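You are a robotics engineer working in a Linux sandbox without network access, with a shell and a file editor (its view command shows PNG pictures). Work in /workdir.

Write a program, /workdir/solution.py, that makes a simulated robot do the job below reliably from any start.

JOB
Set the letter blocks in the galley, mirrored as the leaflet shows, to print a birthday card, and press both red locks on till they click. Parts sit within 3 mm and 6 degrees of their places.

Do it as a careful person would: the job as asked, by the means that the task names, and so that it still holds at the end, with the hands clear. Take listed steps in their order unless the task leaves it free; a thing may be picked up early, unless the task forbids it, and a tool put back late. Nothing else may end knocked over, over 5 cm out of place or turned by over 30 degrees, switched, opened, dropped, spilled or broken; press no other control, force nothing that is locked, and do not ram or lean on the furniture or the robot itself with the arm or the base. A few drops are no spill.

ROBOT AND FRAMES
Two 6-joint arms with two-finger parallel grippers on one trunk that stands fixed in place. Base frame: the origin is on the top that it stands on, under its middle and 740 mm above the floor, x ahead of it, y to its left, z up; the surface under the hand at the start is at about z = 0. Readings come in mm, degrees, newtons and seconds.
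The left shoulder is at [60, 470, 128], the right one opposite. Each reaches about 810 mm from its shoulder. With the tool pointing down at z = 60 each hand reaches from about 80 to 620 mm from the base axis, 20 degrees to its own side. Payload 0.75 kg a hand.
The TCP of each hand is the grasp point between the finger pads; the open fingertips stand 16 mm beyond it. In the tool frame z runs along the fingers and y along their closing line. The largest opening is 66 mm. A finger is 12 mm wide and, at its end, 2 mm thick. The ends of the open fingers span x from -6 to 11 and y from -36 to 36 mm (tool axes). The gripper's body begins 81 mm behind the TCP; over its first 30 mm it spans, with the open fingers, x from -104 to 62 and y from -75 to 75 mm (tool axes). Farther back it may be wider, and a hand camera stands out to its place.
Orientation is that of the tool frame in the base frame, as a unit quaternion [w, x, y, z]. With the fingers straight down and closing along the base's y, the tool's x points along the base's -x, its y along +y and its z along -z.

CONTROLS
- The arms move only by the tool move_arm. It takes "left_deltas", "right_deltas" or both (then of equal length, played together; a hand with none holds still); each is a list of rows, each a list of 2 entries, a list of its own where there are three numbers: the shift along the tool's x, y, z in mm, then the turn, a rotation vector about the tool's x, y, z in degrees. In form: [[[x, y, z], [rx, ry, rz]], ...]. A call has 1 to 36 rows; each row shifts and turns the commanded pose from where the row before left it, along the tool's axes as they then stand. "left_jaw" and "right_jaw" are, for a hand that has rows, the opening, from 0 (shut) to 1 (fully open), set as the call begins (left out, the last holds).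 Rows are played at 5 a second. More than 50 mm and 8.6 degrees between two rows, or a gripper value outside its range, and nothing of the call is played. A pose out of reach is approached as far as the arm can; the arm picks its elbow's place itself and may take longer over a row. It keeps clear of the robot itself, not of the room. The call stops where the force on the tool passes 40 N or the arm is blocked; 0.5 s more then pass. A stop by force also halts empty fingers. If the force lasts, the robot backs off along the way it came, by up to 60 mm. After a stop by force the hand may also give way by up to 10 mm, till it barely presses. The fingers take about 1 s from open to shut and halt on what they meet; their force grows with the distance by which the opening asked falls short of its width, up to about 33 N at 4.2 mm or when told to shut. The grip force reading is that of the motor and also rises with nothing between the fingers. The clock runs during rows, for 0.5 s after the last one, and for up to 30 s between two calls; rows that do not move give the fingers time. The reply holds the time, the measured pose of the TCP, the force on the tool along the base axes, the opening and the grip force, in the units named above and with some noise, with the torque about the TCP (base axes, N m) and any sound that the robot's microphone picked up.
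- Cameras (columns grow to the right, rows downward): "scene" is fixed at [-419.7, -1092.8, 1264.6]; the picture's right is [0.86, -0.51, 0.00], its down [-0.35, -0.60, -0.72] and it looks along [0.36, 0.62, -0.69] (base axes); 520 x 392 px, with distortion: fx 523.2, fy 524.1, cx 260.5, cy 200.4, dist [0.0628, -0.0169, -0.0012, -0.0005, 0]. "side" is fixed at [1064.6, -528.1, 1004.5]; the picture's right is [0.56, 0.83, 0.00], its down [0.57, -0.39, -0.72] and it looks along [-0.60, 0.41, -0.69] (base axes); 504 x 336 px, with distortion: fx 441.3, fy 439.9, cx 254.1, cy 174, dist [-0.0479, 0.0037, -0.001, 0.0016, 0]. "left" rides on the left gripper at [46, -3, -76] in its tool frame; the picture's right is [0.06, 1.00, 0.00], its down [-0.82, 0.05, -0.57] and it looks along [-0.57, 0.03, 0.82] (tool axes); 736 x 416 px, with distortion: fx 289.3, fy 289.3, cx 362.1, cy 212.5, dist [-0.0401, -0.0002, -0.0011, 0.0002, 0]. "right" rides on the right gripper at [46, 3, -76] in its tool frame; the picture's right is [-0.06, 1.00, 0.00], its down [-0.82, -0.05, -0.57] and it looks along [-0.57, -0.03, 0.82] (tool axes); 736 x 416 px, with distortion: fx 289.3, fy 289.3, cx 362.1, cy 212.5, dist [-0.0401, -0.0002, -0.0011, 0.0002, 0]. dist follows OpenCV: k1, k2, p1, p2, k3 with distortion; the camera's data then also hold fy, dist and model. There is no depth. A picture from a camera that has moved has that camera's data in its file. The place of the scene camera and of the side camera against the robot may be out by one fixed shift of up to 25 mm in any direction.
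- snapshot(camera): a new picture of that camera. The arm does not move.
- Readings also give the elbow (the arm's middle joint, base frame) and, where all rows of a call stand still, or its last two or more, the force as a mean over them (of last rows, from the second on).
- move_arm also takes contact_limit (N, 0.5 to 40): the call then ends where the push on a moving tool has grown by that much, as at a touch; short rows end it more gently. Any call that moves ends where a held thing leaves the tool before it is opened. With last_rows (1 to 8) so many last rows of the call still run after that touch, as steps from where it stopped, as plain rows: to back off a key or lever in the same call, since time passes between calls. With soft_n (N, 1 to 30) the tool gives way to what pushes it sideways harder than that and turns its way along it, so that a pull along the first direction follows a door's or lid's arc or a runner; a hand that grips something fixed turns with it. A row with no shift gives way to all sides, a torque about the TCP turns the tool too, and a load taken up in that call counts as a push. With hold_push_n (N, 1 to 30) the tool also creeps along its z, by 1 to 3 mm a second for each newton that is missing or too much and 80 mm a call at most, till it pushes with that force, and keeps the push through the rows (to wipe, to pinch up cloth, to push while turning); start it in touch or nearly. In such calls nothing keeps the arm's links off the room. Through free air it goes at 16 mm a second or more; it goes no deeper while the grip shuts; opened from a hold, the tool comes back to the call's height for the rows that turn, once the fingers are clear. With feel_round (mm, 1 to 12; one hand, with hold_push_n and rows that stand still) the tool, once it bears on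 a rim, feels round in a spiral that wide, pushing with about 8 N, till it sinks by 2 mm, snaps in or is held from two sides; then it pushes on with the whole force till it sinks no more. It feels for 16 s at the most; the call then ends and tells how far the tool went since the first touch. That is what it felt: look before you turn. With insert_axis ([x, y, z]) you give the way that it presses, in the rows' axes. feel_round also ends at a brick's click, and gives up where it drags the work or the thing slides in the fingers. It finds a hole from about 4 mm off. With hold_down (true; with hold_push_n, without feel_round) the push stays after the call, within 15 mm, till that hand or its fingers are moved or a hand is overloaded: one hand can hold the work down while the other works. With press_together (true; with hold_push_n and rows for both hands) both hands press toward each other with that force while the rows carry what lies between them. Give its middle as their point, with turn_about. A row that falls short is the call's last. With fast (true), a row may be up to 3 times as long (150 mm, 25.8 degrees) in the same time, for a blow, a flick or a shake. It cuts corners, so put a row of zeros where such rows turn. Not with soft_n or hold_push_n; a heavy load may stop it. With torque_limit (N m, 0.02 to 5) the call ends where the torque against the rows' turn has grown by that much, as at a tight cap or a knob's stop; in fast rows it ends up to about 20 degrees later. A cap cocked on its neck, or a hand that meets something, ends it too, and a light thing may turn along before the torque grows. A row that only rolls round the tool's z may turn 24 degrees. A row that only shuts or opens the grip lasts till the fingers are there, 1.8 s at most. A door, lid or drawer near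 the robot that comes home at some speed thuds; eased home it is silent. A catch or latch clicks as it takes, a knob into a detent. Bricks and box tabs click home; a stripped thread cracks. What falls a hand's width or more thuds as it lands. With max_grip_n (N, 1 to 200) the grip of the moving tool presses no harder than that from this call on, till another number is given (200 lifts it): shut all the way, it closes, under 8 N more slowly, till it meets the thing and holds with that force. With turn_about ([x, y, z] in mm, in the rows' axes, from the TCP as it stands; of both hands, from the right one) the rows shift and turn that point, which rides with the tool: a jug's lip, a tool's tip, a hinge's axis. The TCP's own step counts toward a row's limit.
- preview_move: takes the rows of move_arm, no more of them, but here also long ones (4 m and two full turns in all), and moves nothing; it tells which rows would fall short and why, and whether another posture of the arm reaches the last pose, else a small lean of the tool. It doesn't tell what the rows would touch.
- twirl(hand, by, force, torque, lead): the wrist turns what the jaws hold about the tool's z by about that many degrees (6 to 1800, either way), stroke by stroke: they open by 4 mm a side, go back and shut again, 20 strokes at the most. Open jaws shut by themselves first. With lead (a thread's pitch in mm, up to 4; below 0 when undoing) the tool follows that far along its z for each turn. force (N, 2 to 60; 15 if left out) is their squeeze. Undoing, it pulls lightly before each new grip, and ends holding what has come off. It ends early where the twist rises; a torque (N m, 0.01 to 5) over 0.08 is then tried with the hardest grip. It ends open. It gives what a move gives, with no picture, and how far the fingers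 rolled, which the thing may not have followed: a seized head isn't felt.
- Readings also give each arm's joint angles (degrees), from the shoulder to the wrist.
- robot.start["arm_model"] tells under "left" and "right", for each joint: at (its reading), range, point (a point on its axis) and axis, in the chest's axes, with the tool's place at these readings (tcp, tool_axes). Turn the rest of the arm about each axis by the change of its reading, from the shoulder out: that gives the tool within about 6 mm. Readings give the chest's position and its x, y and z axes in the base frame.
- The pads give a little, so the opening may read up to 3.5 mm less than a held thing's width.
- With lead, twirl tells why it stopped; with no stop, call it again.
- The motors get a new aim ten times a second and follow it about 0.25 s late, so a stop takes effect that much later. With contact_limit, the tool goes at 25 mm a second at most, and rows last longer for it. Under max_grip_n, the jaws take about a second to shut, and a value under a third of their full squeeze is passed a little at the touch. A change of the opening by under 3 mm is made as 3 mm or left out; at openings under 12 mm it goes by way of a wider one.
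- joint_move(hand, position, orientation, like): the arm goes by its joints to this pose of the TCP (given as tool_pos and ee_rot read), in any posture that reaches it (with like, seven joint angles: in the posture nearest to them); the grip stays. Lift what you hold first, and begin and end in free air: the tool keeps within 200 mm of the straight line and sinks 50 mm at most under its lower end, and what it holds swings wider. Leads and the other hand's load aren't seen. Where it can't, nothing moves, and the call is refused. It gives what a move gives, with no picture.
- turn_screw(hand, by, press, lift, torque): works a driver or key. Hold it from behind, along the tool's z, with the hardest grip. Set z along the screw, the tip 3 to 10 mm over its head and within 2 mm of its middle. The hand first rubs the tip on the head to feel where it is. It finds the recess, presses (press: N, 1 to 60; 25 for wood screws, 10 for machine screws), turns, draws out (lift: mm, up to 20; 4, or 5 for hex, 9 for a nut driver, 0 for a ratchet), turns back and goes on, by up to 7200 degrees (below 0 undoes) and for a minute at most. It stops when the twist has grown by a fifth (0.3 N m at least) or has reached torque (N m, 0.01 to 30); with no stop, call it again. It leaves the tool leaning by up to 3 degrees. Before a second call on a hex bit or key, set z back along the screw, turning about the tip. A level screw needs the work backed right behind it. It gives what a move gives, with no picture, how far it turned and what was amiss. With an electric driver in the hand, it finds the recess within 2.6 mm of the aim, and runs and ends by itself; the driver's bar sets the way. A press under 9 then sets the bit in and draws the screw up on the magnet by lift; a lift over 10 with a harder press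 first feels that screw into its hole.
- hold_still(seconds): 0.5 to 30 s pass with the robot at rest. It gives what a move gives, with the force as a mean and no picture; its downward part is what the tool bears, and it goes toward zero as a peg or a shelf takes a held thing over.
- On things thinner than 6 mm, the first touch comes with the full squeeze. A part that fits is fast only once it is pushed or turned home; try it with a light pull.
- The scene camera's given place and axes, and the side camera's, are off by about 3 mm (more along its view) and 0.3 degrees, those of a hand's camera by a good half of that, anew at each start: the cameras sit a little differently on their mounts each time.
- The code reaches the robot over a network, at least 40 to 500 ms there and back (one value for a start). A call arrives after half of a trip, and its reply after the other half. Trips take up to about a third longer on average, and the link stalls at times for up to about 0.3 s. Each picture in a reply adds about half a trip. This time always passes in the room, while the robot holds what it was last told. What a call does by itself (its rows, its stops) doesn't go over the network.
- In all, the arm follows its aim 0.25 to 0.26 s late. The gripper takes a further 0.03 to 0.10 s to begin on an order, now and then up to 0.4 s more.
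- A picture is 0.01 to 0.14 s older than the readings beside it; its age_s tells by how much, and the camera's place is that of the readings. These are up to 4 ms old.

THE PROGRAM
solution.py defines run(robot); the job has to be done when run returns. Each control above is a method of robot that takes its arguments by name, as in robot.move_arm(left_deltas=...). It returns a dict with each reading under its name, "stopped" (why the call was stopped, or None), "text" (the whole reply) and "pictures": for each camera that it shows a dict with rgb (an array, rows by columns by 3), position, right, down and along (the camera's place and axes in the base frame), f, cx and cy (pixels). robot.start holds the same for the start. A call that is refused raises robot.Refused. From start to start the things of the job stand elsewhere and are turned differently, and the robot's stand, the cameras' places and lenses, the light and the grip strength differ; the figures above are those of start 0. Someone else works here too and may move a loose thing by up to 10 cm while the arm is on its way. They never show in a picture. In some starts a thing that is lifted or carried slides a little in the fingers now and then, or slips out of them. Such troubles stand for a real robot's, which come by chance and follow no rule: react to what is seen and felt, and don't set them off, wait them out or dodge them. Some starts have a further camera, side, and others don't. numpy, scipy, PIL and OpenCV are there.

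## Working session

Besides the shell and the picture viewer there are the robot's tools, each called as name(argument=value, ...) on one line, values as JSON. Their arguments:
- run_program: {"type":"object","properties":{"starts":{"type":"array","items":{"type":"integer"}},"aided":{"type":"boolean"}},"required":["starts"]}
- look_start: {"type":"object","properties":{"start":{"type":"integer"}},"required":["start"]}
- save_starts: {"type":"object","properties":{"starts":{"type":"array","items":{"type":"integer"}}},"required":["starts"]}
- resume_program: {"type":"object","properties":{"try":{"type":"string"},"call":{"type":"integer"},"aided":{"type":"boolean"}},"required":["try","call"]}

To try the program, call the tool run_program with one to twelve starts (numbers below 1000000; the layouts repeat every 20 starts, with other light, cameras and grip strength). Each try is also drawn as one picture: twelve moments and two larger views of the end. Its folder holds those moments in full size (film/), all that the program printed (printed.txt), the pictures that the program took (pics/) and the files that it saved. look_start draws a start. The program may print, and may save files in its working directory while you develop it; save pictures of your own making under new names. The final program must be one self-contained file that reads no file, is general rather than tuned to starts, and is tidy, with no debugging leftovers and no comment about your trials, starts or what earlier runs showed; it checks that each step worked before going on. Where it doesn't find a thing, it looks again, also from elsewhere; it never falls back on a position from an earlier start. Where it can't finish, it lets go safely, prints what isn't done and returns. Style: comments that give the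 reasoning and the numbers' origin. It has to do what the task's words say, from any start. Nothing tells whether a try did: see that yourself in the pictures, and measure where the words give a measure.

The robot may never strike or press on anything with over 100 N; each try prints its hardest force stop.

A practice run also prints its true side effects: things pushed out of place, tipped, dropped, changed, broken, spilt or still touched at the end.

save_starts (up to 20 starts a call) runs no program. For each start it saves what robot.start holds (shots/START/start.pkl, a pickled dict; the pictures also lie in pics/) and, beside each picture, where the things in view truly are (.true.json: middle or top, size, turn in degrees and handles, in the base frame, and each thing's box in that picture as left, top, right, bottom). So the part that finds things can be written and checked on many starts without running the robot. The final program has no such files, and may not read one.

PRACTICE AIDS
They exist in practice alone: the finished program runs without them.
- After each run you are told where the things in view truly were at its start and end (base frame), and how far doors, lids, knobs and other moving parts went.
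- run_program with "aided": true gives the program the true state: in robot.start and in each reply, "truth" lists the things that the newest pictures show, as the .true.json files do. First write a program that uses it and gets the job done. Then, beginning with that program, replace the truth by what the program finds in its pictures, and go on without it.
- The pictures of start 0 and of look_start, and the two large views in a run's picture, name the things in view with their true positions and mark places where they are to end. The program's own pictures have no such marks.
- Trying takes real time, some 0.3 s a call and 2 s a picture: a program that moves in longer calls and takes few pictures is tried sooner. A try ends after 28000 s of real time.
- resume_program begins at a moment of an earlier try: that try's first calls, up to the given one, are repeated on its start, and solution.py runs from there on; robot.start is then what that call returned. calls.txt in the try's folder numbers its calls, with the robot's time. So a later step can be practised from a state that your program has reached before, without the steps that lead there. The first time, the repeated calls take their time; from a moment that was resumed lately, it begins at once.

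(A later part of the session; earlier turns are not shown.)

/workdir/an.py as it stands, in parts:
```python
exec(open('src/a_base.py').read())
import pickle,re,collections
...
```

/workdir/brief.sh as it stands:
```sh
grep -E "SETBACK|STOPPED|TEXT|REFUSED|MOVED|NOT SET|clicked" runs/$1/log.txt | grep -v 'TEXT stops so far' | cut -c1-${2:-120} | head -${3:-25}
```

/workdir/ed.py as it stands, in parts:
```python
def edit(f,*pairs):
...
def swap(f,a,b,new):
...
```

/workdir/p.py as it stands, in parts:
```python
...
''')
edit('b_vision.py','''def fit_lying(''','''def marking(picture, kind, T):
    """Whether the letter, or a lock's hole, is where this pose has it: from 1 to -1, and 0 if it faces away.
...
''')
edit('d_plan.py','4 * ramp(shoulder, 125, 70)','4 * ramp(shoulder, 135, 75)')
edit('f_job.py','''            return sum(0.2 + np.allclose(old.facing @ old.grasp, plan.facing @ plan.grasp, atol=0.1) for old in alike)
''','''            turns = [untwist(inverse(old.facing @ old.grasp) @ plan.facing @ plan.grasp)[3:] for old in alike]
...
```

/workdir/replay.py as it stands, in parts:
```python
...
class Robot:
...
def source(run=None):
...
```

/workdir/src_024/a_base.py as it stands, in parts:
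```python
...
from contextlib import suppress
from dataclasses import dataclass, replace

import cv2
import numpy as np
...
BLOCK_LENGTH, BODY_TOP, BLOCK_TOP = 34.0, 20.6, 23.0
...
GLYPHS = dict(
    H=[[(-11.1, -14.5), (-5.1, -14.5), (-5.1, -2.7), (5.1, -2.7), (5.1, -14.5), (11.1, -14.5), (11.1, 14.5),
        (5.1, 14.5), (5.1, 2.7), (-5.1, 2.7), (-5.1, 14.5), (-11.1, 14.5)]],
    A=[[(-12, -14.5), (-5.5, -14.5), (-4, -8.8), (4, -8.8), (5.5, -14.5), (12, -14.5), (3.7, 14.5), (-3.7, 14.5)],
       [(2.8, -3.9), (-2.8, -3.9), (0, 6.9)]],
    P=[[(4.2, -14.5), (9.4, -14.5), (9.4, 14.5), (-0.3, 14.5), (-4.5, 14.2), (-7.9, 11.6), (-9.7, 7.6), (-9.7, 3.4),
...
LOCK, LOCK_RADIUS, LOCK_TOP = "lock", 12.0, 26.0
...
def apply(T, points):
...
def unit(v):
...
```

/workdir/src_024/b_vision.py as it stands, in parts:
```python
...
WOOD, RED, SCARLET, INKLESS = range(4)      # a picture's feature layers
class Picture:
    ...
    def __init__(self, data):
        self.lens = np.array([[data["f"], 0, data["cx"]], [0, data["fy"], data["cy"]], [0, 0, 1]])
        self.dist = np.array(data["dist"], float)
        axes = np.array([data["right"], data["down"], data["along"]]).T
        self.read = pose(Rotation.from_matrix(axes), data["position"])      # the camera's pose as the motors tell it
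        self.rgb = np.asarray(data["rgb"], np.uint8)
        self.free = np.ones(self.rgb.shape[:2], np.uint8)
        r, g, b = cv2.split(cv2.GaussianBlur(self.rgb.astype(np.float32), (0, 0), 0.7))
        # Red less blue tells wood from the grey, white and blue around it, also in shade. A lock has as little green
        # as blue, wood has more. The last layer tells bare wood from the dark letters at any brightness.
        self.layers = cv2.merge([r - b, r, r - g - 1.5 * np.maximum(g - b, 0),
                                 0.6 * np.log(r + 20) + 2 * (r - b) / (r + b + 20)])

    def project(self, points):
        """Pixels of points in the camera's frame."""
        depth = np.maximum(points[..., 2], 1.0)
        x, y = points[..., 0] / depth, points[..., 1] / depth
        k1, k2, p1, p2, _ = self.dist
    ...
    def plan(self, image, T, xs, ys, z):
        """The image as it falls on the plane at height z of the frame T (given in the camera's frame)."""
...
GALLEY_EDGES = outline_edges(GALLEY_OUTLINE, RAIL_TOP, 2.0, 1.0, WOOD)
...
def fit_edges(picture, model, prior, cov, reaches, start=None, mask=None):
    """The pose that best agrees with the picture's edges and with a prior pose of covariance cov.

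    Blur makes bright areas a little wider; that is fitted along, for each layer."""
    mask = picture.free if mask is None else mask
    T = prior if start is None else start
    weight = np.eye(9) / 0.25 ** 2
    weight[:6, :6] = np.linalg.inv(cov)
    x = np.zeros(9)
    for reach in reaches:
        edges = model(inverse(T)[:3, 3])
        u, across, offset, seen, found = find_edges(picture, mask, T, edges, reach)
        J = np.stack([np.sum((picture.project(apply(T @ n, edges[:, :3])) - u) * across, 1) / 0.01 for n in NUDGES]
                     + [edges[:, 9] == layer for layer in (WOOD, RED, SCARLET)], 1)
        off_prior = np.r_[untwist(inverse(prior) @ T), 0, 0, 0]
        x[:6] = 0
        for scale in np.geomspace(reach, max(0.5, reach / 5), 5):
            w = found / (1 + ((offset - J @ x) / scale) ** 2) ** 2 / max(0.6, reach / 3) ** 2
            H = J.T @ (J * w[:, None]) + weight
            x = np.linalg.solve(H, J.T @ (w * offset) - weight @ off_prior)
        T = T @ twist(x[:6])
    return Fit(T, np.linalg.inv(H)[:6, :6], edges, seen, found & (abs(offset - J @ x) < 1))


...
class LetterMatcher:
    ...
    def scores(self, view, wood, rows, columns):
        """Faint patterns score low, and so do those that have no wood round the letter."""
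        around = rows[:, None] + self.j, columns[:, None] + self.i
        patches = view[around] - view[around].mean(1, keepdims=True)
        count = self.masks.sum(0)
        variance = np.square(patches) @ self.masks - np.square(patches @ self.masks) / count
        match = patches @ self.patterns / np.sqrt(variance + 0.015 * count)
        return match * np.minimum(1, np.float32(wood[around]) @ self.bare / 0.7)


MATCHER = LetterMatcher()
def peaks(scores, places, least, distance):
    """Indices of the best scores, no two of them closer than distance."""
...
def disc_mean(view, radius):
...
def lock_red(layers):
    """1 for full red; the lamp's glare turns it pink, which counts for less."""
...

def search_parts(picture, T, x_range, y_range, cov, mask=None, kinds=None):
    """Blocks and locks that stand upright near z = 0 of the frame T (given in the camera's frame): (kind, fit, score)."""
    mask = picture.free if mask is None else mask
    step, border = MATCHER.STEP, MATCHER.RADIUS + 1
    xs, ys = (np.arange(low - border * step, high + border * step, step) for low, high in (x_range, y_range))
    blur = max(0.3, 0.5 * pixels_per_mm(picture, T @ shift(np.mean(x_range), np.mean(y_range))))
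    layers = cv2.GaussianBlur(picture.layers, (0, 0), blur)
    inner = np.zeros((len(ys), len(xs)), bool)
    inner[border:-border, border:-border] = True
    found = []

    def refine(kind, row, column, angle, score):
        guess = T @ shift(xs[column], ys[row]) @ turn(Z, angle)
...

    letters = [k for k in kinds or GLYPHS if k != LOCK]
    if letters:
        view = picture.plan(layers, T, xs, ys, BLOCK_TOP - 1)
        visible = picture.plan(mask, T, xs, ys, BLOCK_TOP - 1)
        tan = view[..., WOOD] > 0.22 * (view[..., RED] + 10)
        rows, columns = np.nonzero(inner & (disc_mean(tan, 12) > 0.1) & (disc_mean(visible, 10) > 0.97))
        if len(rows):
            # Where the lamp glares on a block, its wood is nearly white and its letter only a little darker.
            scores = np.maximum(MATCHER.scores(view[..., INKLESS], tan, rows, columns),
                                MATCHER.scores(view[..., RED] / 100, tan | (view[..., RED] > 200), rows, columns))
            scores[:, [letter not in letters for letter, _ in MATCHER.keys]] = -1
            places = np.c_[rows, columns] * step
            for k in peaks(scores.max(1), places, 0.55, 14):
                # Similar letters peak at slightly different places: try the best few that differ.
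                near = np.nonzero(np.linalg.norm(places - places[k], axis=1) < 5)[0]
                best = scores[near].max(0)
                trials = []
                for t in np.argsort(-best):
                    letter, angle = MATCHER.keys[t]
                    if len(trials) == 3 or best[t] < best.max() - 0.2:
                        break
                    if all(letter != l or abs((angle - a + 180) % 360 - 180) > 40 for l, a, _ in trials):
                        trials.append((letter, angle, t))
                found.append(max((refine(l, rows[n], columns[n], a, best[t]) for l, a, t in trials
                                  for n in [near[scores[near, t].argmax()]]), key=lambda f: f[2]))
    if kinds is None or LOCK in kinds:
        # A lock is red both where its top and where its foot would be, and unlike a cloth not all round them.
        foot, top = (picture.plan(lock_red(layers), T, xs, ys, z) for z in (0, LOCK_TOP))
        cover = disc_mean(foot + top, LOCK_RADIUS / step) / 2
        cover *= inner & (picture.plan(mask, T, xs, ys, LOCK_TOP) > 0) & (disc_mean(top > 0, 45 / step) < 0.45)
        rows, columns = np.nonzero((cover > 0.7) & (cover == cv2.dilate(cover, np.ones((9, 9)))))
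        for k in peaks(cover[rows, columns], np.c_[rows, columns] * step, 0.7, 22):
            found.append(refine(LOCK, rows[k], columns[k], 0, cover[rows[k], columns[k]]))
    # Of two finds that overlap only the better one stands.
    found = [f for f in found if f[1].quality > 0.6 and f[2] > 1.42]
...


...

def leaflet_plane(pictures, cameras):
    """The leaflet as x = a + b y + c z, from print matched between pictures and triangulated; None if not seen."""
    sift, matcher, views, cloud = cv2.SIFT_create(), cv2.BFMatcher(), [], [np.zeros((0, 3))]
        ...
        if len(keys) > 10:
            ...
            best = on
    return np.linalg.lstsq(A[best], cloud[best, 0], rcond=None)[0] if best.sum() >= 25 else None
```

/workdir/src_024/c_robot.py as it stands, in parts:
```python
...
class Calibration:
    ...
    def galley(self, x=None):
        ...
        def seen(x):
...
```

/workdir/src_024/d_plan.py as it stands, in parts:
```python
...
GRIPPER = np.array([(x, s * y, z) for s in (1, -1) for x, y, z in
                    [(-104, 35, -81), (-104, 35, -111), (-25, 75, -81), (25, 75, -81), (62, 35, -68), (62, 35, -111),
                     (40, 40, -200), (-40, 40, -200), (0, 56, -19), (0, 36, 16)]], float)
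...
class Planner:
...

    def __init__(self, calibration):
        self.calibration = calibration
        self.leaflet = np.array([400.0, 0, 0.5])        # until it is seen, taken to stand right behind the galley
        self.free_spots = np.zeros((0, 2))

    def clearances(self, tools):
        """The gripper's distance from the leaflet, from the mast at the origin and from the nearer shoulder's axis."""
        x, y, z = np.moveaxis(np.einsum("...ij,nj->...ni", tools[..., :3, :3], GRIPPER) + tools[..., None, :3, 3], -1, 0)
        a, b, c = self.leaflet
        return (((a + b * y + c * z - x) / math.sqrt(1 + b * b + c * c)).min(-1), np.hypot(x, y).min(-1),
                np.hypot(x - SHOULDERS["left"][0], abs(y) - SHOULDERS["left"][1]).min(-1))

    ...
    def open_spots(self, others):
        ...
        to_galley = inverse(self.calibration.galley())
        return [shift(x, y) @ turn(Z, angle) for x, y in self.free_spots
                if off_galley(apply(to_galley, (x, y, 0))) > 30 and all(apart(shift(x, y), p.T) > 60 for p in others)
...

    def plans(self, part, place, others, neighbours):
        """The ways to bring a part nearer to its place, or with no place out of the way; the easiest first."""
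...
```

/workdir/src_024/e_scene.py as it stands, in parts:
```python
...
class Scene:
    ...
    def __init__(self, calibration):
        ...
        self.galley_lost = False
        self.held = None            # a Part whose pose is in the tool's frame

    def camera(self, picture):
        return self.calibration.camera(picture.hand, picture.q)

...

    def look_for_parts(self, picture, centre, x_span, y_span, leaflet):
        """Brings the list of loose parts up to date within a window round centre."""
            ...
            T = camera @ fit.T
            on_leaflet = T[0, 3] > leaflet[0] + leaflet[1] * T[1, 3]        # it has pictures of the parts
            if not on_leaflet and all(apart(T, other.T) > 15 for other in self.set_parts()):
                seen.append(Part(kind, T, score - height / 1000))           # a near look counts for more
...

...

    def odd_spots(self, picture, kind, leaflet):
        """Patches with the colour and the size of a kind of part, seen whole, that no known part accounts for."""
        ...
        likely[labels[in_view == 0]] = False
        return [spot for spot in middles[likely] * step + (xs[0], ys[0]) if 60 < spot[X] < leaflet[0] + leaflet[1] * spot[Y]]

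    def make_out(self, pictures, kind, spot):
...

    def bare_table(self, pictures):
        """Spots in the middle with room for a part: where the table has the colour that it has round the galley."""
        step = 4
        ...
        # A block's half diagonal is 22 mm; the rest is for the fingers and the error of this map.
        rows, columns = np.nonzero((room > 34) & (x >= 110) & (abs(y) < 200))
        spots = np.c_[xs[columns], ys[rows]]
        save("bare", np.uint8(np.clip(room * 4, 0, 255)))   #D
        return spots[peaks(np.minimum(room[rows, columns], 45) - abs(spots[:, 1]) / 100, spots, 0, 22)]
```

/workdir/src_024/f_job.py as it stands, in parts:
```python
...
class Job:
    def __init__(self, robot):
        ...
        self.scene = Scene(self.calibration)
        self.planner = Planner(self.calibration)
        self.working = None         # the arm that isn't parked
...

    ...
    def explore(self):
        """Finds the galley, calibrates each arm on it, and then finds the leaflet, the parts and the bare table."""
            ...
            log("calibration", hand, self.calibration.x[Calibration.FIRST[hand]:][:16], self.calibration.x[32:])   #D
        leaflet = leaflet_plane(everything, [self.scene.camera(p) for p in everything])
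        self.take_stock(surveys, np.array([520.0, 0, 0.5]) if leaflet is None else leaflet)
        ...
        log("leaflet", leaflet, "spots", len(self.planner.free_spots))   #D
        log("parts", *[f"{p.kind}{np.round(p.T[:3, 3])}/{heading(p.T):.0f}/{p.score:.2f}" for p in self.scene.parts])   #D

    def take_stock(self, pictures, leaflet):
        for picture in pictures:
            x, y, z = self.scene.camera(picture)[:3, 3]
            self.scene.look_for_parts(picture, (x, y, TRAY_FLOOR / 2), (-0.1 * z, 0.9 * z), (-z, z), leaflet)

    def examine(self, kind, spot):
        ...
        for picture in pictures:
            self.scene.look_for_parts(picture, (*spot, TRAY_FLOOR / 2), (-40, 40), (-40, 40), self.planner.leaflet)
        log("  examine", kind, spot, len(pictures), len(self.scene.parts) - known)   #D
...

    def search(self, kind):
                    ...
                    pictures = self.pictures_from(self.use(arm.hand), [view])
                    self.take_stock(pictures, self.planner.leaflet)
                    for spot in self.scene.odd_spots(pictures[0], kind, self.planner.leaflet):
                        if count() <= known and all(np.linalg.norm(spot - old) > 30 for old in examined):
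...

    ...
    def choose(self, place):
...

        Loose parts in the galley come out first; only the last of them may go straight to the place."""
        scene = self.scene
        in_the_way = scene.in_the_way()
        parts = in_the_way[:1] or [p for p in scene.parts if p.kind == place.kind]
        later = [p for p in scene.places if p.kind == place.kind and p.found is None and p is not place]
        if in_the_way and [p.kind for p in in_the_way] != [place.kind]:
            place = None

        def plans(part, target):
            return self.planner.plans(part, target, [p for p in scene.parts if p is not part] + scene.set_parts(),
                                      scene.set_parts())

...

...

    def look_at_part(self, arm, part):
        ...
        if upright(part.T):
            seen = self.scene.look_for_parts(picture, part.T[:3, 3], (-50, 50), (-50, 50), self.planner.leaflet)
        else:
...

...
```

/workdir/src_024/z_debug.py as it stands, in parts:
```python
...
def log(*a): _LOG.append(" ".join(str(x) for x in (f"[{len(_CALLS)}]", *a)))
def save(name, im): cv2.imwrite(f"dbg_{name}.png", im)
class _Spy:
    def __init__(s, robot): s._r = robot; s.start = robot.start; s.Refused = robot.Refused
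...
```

```bash
cd /workdir && python3 - <<'EOF'
from ed import *
edit('a_base.py','''from dataclasses import dataclass, replace
''','''from dataclasses import dataclass, replace
from functools import lru_cache
''')
edit('b_vision.py',
'''        self.free = np.ones(self.rgb.shape[:2], np.uint8)
        r, g, b = cv2.split(cv2.GaussianBlur(self.rgb.astype(np.float32), (0, 0), 0.7))
        # Red less blue tells wood from the grey, white and blue around it, also in shade. A lock has as little green
        # as blue, wood has more. The last layer tells bare wood from the dark letters at any brightness.
        self.layers = cv2.merge([r - b, r, r - g - 1.5 * np.maximum(g - b, 0),
                                 0.6 * np.log(r + 20) + 2 * (r - b) / (r + b + 20)])
''','''        self.free = np.ones(self.rgb.shape[:2], np.uint8)

    @property
    @lru_cache(maxsize=4)       # 5 MB a picture
    def layers(self):
        """Red less blue tells wood from the grey, white and blue around it, also in shade. A lock has as little green
        as blue, wood has more. The last layer tells bare wood from the dark letters at any brightness."""
        r, g, b = cv2.split(cv2.GaussianBlur(self.rgb.astype(np.float32), (0, 0), 0.7))
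        return cv2.merge([r - b, r, r - g - 1.5 * np.maximum(g - b, 0),
                          0.6 * np.log(r + 20) + 2 * (r - b) / (r + b + 20)])
''')
swap('b_vision.py','    letters = [k for k in kinds or GLYPHS if k != LOCK]','    # Of two finds that overlap','''    view = picture.plan(layers, T, xs, ys, BLOCK_TOP - 1)
    visible = picture.plan(mask, T, xs, ys, BLOCK_TOP - 1)
    tan = view[..., WOOD] > 0.22 * (view[..., RED] + 10)
    # Where the lamp glares on a block, its wood is nearly white and its letter only a little darker.
    looks = (view[..., INKLESS], tan), (view[..., RED] / 100, tan | (view[..., RED] > 200))

    def scores(cells):
        return np.maximum(*(MATCHER.scores(*look, *cells.T) for look in looks))
    cells = np.argwhere(inner & (disc_mean(tan, 12) > 0.1) & (disc_mean(visible, 10) > 0.97))
    top_scores = np.concatenate([scores(some).max(1) for some in np.array_split(cells, len(cells) // 500 + 1)])
    for k in peaks(top_scores, cells * step, 0.55, 14):
        # Similar letters peak at slightly different places: try the best few that differ.
        near = cells[np.linalg.norm(cells - cells[k], axis=1) * step < 5]
        table = scores(near)
        best, trials = table.max(0), []
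        for t in np.argsort(-best):
            letter, angle = MATCHER.keys[t]
            if len(trials) == 3 or best[t] < best.max() - 0.2:
                break
            if all(letter != l or abs((angle - a + 180) % 360 - 180) > 40 for l, a, _ in trials):
                trials.append((letter, angle, t))
        found.append(max((refine(l, *near[table[:, t].argmax()], a, best[t]) for l, a, t in trials), key=lambda f: f[2]))
    # A lock is red both where its top and where its foot would be, and unlike a cloth not all round them.
    foot, top = (picture.plan(lock_red(layers), T, xs, ys, z) for z in (0, LOCK_TOP))
    cover = disc_mean(foot + top, LOCK_RADIUS / step) / 2
    cover *= inner & (picture.plan(mask, T, xs, ys, LOCK_TOP) > 0) & (disc_mean(top > 0, 45 / step) < 0.45)
    cells = np.argwhere((cover > 0.7) & (cover == cv2.dilate(cover, np.ones((9, 9)))))
    for row, column in cells[peaks(cover[tuple(cells.T)], cells * step, 0.7, 22)]:
        found.append(refine(LOCK, row, column, 0, cover[row, column]))
''')
edit('b_vision.py','''def search_parts(picture, T, x_range, y_range, cov, mask=None, kinds=None):''','''def search_parts(picture, T, x_range, y_range, cov, mask):''',
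'''    mask = picture.free if mask is None else mask
    step, border''','''    step, border''',
'''        patches = view[around] - view[around].mean(1, keepdims=True)
''','''        patches = view[around]
        patches -= patches.mean(1, keepdims=True)
''')
EOF
grep -n "search_parts" src/*.py; python3 t_mem.py 024_start104 130; grep -E "leaflet|\] parts|==|examine" runs/024_start102/log.txt | cut -c1-420 | tail -22 | cut -c1-500
```

```text
src/b_vision.py:325:def search_parts(picture, T, x_range, y_range, cov, mask):
src/e_scene.py:120:        for kind, fit, score in search_parts(picture, window, x_span, y_span, spread(3, 3, 4, 0.6, 0.6, 6), mask):
imports (43, 43, 0.2)
module (84, 84, 0.7)
robot (92, 91, 0.7)
finger_offset (105, 104, 0.8) (125, 144, 0.9)
finger_offset (152, 151, 1.7) (184, 184, 1.8)
leaflet_plane (184, 184, 2.3) (181, 222, 5.3)
take_stock (181, 222, 5.3) (186, 222, 33.0)
choose (191, 222, 34.7) (191, 222, 36.4)
130 move_arm
end (191, 222, 37.0)
[74] leaflet [424.99   0.09   0.57] spots 11
[74] parts T[225. 333.   4.]/-11/1.66 Y[304. 275.   3.]/1/1.66 A[280. 372.   4.]/-145/1.58 A[349. 438.  -1.]/11/1.60 R[332. 190.   3.]/177/1.58 H[177. 173.   6.]/121/1.53 lock[201. 276.   2.]/0/1.64 Y[278. 218.   3.]/151/1.63 lock[ 195. -289.    1.]/0/1.68 D[ 197. -366.    4.]/-73/1.59 B[ 339. -321.    4.]/-40/1.62 I[ 354. -370.    3.]/75/1.43 P[ 335. -199.    3.]/37/1.63 P[ 237. -192.    3.]/44/1.59
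[74] == H, letter 1 of HAPPY left cost 0.00 lean 0 open 48 H [177.18 173.22   5.61]  
[107] == A, letter 2 of HAPPY left cost 0.00 lean 0 open 48 A [279.85 371.51   3.87]  
[138] == P, letter 3 of HAPPY right cost 0.00 lean 0 open 48 P [ 334.83 -198.85    2.97]  
[172] == P, letter 4 of HAPPY right cost 0.00 lean 0 open 48 P [ 237.43 -191.88    3.06]  
[203] == Y, letter 5 of HAPPY left cost 0.00 lean 0 open 48 Y [278.31 217.63   3.31]  
[235] == B, letter 1 of BIRTHDAY right cost 0.00 lean 0 open 48 B [ 339.47 -320.66    3.62]  
[281] == I, letter 2 of BIRTHDAY right cost 0.64 lean 0 open 48 I [ 353.99 -370.02    2.69]  
[324] == R, letter 3 of BIRTHDAY left cost 0.00 lean 0 open 48 R [331.83 189.95   3.39]  
[360] == T, letter 4 of BIRTHDAY left cost 0.00 lean 0 open 48 T [225.21 332.52   4.03]  
```

```bash
cd /workdir && grep snapshot runs/024_start102/calls.txt | head -24 | cut -d' ' -f1 | tr '\n' ' '; python3 pic.py 024_start102 11 14 44 47 50 53; for r in runs/0{13,14,15,16,17,24}*; do echo $r $(grep -h "\] leaflet" $r/log.txt 2>/dev/null); done | cut -c6-
```

```text
5 8 11 14 17 20 23 26 29 32 36 39 44 47 50 53 56 59 62 65 68 71 74 80 013_start0 [80] leaflet [497.84 0.03 0.58] spots 62
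013_start2 [76] leaflet [426.35 0.09 0.56] spots 15
013_start7 [76] leaflet [495.51 -0.03 0.57] spots 57
013_start9 [80] leaflet [459.08 -0.04 0.57] spots 45
014_start20 [104] leaflet [494.29 0.02 0.57] spots 66
014_start27 [76] leaflet [495.69 -0.02 0.57] spots 58
015_start24 [77] leaflet [494.91 -0.03 0.58] spots 58
015_start25 [73] leaflet [506.5 -0.02 0.57] spots 63
015_start26 [73] leaflet [445.95 -0.02 0.57] spots 18
015_start28 [77] leaflet [468.64 -0.01 0.56] spots 29
016_start23 [78] leaflet [494.4 -0.04 0.57] spots 55
016_start48
017_start43 [78] leaflet [495.78 -0.04 0.57] spots 65
017_start48 [77] leaflet [466.25 -0. 0.56] spots 33
024_start100 [102] leaflet [496.41 0.03 0.58] spots 64
024_start101 [77] leaflet [504.18 -0.01 0.57] spots 53
024_start102 [74] leaflet [424.99 0.09 0.57] spots 11
024_start104 [77] leaflet [496.43 -0.03 0.57] spots 55
024_start105
024_start106 [73] leaflet [446.28 -0.02 0.57] spots 26
024_start107 [74] leaflet [493.56 -0.03 0.58] spots 55
024_start109 [78] leaflet [458.91 -0.03 0.58] spots 48
024_start110
024_start111
024_start112
024_start113
```

View /workdir/v/p.png

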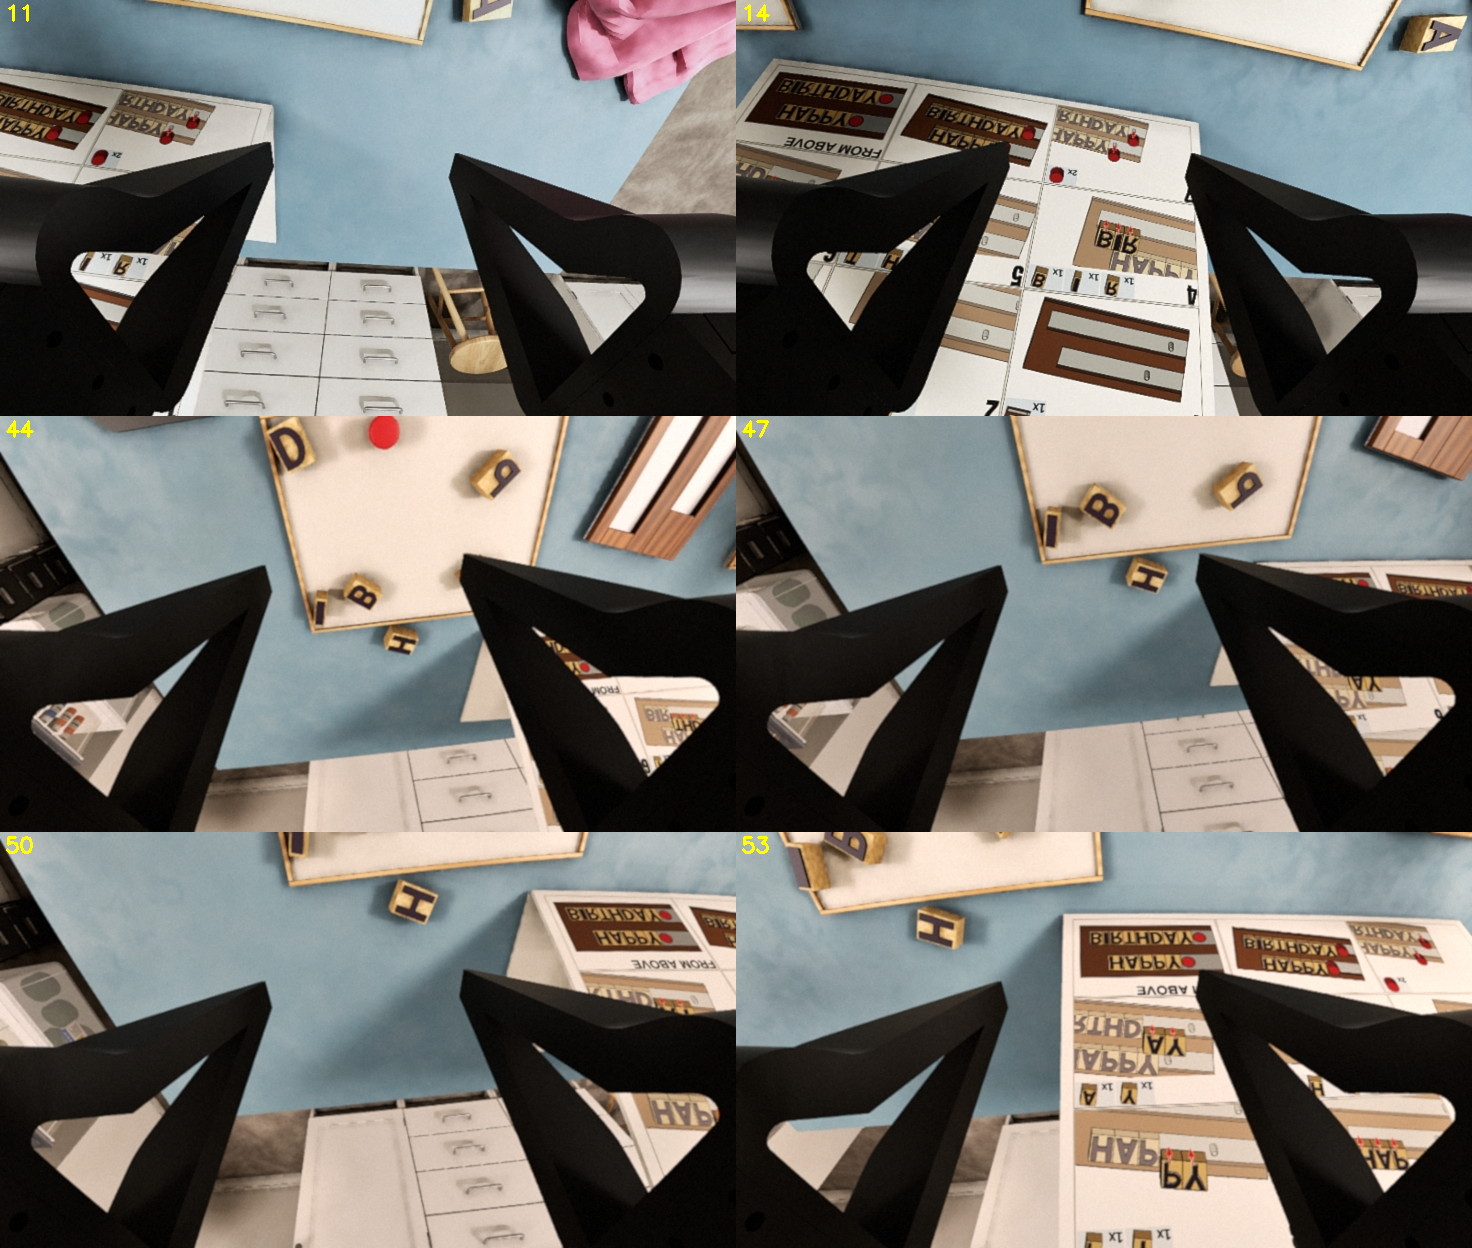

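```bash
cd /workdir && python3 - <<'EOF'
from ed import *
edit('b_vision.py','''def leaflet_plane(pictures, cameras):
    """The leaflet as x = a + b y + c z, from print matched between pictures and triangulated; None if not seen."""''',
'''class Leaflet:
    """The room taken by the leaflet's stand: all that lies behind its face, x = a + b y + c z, and between its ends."""
    WIDTH = 420.0

    def __init__(self, a, b=0.0, c=0.5, points=None):
        front, along = np.array([-1, b, c, a]) / math.sqrt(1 + b * b + c * c), unit(np.array([b, 1, 0, 0]))
        # It may reach a whole width from either end of the print that was seen.
        low, high = (-1e4, 1e4) if points is None else np.percentile(points @ along[:3], (1, 99))
        log("leaflet", a, b, c, low, high, high - low, 0 if points is None else len(points))   #D
        ends = along - (0, 0, 0, max(high + 15, low + self.WIDTH)), (0, 0, 0, min(low - 15, high - self.WIDTH)) - along
        self.planes = np.array([front] + [math.cos(t) * front + math.sin(t) * end
                                          for end in ends for t in np.radians([30, 60, 90])])

    def clearance(self, points):
        """The distance from the hull of these points, or of each such set: the widest gap along the planes' normals."""
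        return (np.asarray(points) @ self.planes[:, :3].T + self.planes[:, 3]).min(-2).max(-1)


def find_leaflet(pictures, cameras):
    """The leaflet, from print matched between pictures and triangulated; None if it isn't seen."""''',
'''    return np.linalg.lstsq(A[best], cloud[best, 0], rcond=None)[0] if best.sum() >= 25 else None''',
'''    return Leaflet(*np.linalg.lstsq(A[best], cloud[best, 0], rcond=None)[0], cloud[best]) if best.sum() >= 25 else None''')
edit('d_plan.py','''    def __init__(self, calibration):
        self.calibration = calibration
        self.leaflet = np.array([400.0, 0, 0.5])        # until it is seen, taken to stand right behind the galley
        self.free_spots = np.zeros((0, 2))
''','''    def __init__(self, scene):
        self.scene, self.calibration = scene, scene.calibration
''',
'''        x, y, z = np.moveaxis(np.einsum("...ij,nj->...ni", tools[..., :3, :3], GRIPPER) + tools[..., None, :3, 3], -1, 0)
        a, b, c = self.leaflet
        return (((a + b * y + c * z - x) / math.sqrt(1 + b * b + c * c)).min(-1), np.hypot(x, y).min(-1),''',
'''        points = np.einsum("...ij,nj->...ni", tools[..., :3, :3], GRIPPER) + tools[..., None, :3, 3]
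        x, y = points[..., X], points[..., Y]
        return (self.scene.leaflet.clearance(points), np.hypot(x, y).min(-1),''',
'for x, y in self.free_spots','for x, y in self.scene.free_spots')
edit('e_scene.py','''        self.held = None            # a Part whose pose is in the tool's frame
''','''        self.held = None            # a Part whose pose is in the tool's frame
        self.leaflet = Leaflet(400)         # until it is seen, taken to stand right behind the galley
        self.free_spots = np.zeros((0, 2))
''',
'''def look_for_parts(self, picture, centre, x_span, y_span, leaflet):''','''def look_for_parts(self, picture, centre, x_span, y_span):''',
'''            on_leaflet = T[0, 3] > leaflet[0] + leaflet[1] * T[1, 3]        # it has pictures of the parts
''','''            on_leaflet = self.leaflet.clearance([camera[:3, 3], T[:3, 3]]) < 0      # it has pictures of the parts
''',
'def odd_spots(self, picture, kind, leaflet):','def odd_spots(self, picture, kind):',
'''        return [spot for spot in middles[likely] * step + (xs[0], ys[0]) if 60 < spot[X] < leaflet[0] + leaflet[1] * spot[Y]]''',
'''        return [spot for spot in middles[likely] * step + (xs[0], ys[0])
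                if spot[X] > 60 and self.leaflet.clearance([camera[:3, 3], (*spot, 0)]) > 0]''',
'''    def bare_table(self, pictures):
        """Spots in the middle with room for a part: where the table has the colour that it has round the galley."""''',
'''    def find_free_spots(self, pictures):
        """Lists spots in the middle with room for a part: where the table has the colour that it has round the galley."""''',
'''        rows, columns = np.nonzero((room > 34) & (x >= 110) & (abs(y) < 200))
''','''        off_leaflet = self.leaflet.clearance(np.stack([x, y, 0 * x], -1)[..., None, :])
        rows, columns = np.nonzero((room > 34) & (off_leaflet > 40) & (x >= 110) & (abs(y) < 200))
''',
'''        save("bare", np.uint8(np.clip(room * 4, 0, 255)))   #D
        return spots[peaks(''','''        self.free_spots = spots[peaks(''')
swap('f_job.py','        leaflet = leaflet_plane(','        log("parts"','''        scene = self.scene
        leaflet = find_leaflet(everything, [scene.camera(p) for p in everything])
        scene.leaflet = leaflet or Leaflet(520)
        self.take_stock(surveys)
        if not leaflet:         # then allow for one right behind the farthest thing
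            outline = apply(self.calibration.galley(), GALLEY_EDGES[:, :3])
            scene.leaflet = Leaflet(max([outline[:, X].max()] + [p.T[X, 3] + 20 for p in scene.parts]) + 15)
        scene.find_free_spots(surveys)
        log("spots", len(scene.free_spots))   #D
''')
edit('f_job.py','Planner(self.calibration)','Planner(self.scene)',
'def take_stock(self, pictures, leaflet):','def take_stock(self, pictures):',
'(-z, z), leaflet)','(-z, z))',
'(-40, 40), (-40, 40), self.planner.leaflet)','(-40, 40), (-40, 40))',
'self.take_stock(pictures, self.planner.leaflet)','self.take_stock(pictures)',
'odd_spots(pictures[0], kind, self.planner.leaflet)','odd_spots(pictures[0], kind)',
'(-50, 50), (-50, 50), self.planner.leaflet)','(-50, 50), (-50, 50))')
edit('z_debug.py','def save(name, im): cv2.imwrite(f"dbg_{name}.png", im)\n','')
EOF
grep -n "leaflet" src/f_job.py | cut -c1-120
cat > t_exp.py <<'EOF'
"""explore replay with the current src: leaflet, parts found"""
from replay import *
for run in sys.argv[1:]:
    g=source();L=[];g['log']=lambda *a:L.append(a)
    r=Robot(run);job=g['Job'](g['_Spy'](r))
    try:job.explore()
    except End as e:print(run,'END',e);continue
    print(run,np.array([a[1:] for a in L if a[0]=='leaflet'][-1]),len(job.scene.free_spots),''.join(sorted(p.kind[0] for p in job.scene.parts)),[''.join(p.kind) for p in job.scene.parts if not job.planner.plans(p,next(q for q in job.scene.places if q.kind==p.kind),[o for o in job.scene.parts if o is not p],[])],flush=True)
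EOF
export OMP_NUM_THREADS=1 OPENBLAS_NUM_THREADS=1; (python3 t_exp.py 024_start100 024_start101 024_start102 024_start104 > v/e1.txt 2>&1 &  python3 t_exp.py 024_start106 024_start107 024_start109 017_start48 015_start25 > v/e2.txt 2>&1; wait); cat v/e1.txt v/e2.txt | cut -c1-200
```

```text
94:        """Finds the galley, calibrates each arm on it, and then finds the leaflet, the parts and the bare table."""
123:        leaflet = find_leaflet(everything, [scene.camera(p) for p in everything])
124:        scene.leaflet = leaflet or Leaflet(520)
126:        if not leaflet:         # then allow for one right behind the farthest thing
128:            scene.leaflet = Leaflet(max([outline[:, X].max()] + [p.T[X, 3] + 20 for p in scene.parts]) + 15)
024_start100 [ 496.41    0.03    0.58 -248.29  133.19  381.49 2161.  ] 64 AABDHHIPPRTYYll []
024_start101 [ 504.18   -0.01    0.57 -253.67  140.08  393.76 2309.  ] 52 AABDHHIPPRTYYll []
024_start102 [ 424.99    0.09    0.57 -118.01  276.29  394.3  3204.  ] 13 AABDHHIPPRTYYll []
024_start104 [ 496.43   -0.03    0.57 -260.84  136.28  397.13 1851.  ] 56 AABDHHIPPRTYYll []
024_start106 [ 446.28   -0.02    0.57  -54.95  331.89  386.84 2788.  ] 38 AABDHHIPPRTYYll []
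024_start107 [ 493.56   -0.03    0.58 -285.52  109.45  394.97 2350.  ] 55 AABDHHIPPRTYYll []
024_start109 [ 458.91   -0.03    0.58 -268.61  127.7   396.31 2667.  ] 49 AABDHHIPPRTYYll []
017_start48 [ 466.25   -0.      0.56 -164.46  230.92  395.37 3298.  ] 34 AABDHHIPPRTYYll []
015_start25 [ 506.67   -0.02    0.57 -124.82  265.83  390.66 2326.  ] 64 AABDHHIPPRTYYll []
```

```bash
cd /workdir && for s in 100 101 102 104 106 107 109; do echo == $s; sh brief.sh 024_start$s 110 | grep -vE "snap|clicked True"; done; python3 st.py runs/024_start10[0124679] 2>&1 | grep -v -i "warn\|print"; for s in 100 101 104 106 107 109; do echo $s $(grep -E "press |snap" runs/024_start$s/log.txt | grep -B1 snap | grep press | sed -E 's/.*press ([0-9-]+).*/\1/') "|" $(python3 pecks.py 024_start$s | grep -E "\]t[lr]" | cut -c1-150); done
```

```text
== 100
[314]     held q 0.18 0.65 [-0.04 -0.15 -2.67 -0.01  0.44  0.  ] MOVED
[406] SETBACK the part isn't where it was
[592] SETBACK the block doesn't go into its channel
[597]     held q 0.80 0.95 [-0.09 -0.06 -2.83  0.    0.05 -0.  ] MOVED
[767]     held q 0.49 0.68 [-9.5   0.07 -2.43 -0.   18.97 -0.06] MOVED
[781] NOT SET the lock of BIRTHDAY
== 101
[528] SETBACK the block doesn't go into its channel
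== 102
== 104
[261]     held q 0.18 0.76 [-0.15 -0.01 -2.6  -0.01 -0.03  0.01] MOVED
[366]     held q 0.32 0.89 [-0.25  0.01 -2.04 -0.    0.17 -0.  ] MOVED
[541]     held q 0.44 0.82 [-0.2   0.08 -2.27  0.02  0.25 -0.02] MOVED
== 106
[342] SETBACK the part has slipped
== 107
[332] SETBACK the galley isn't where it was
[647]     held q 0.51 0.70 [-0.01 -0.11 -3.2   0.01 12.03 -0.03] MOVED
== 109
[84] SETBACK the part isn't where it was
[163] SETBACK the part isn't where it was
[523]     held q 0.30 0.56 [ 0.2   0.04 -2.18  0.   -1.04  0.  ] MOVED
lean 0 69 cost dips pecks sweeps dz pz sunk set inhand fail [0.03 1.   1.13 2.86 4.67 1.88 0.6  0.83 0.75 0.  ]
lean 8 14 cost dips pecks sweeps dz pz sunk set inhand fail [0.52 1.21 1.57 3.93 5.01 2.06 0.75 0.67 1.01 0.07]
lean 16 6 cost dips pecks sweeps dz pz sunk set inhand fail [1.16 1.83 1.83 2.33 5.8  2.73 0.61 0.82 1.12 0.17]
lean 24 0 cost dips pecks sweeps dz pz sunk set inhand fail [nan nan nan nan nan nan nan nan nan nan]
lean 32 0 cost dips pecks sweeps dz pz sunk set inhand fail [nan nan nan nan nan nan nan nan nan nan]
(0.86, 16, 6, 6, 0, 8.07, 7.54, nan, nan, 1.3, True, '024_start100', '515')
(0.8, 8, 4, 6, 19, 4.44, 4.02, nan, nan, -0.09, True, '024_start101', '451')
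100 13 9 | [657]tl: [684]tr: P(-0.4 -0.4 0.8) | -1.0 -0.3 2.7 [737]tr: P(-9.6 -0.4 -1.7) | -7.7 0.3 -3.5 [781]tr: P(-0.8 -0.3 1.1) | -0.7 0.3 2.9
101 12 14 | [715]tl: [743]tr: P(-1.5 -0.3 0.9) | -0.7 0.1 3.0 [789]tr: P(-0.7 -0.2 1.4) | -0.2 0.1 2.4
104 15 5 | [684]tr: P(-0.6 -0.3 0.5) | -0.7 -0.1 3.2 [751]tl: P(-1.3 0.4 -0.4) | -0.5 -0.1 2.2
106 17 21 | [580]tr: P(-1.0 -0.1 1.2) | -0.2 -0.4 2.4 [635]tl: P(-0.8 0.7 0.2) | -0.7 -0.0 3.3
107 14 18 | [574]tl: P(1.7 -1.1 13.6) w(-0.9 13.9) w(0.2 8.9) P(-0.7 0.1 0.8) | -0.6 0.1 2.1 [629]tr: P(1.2 -0.1 3.4) | -0.3 -0.1 1.0
109 | [621]tl: P(0.2 -2.1 13.7) w(-1.3 13.2) w(0.1 9.0) w(0.5 7.5) P(-0.8 -0.1 0.8) | -1.2 -0.5 2.9 [671]tr: P(-0.5 0.7 0.9) | -0.7 0.3 2.4
```

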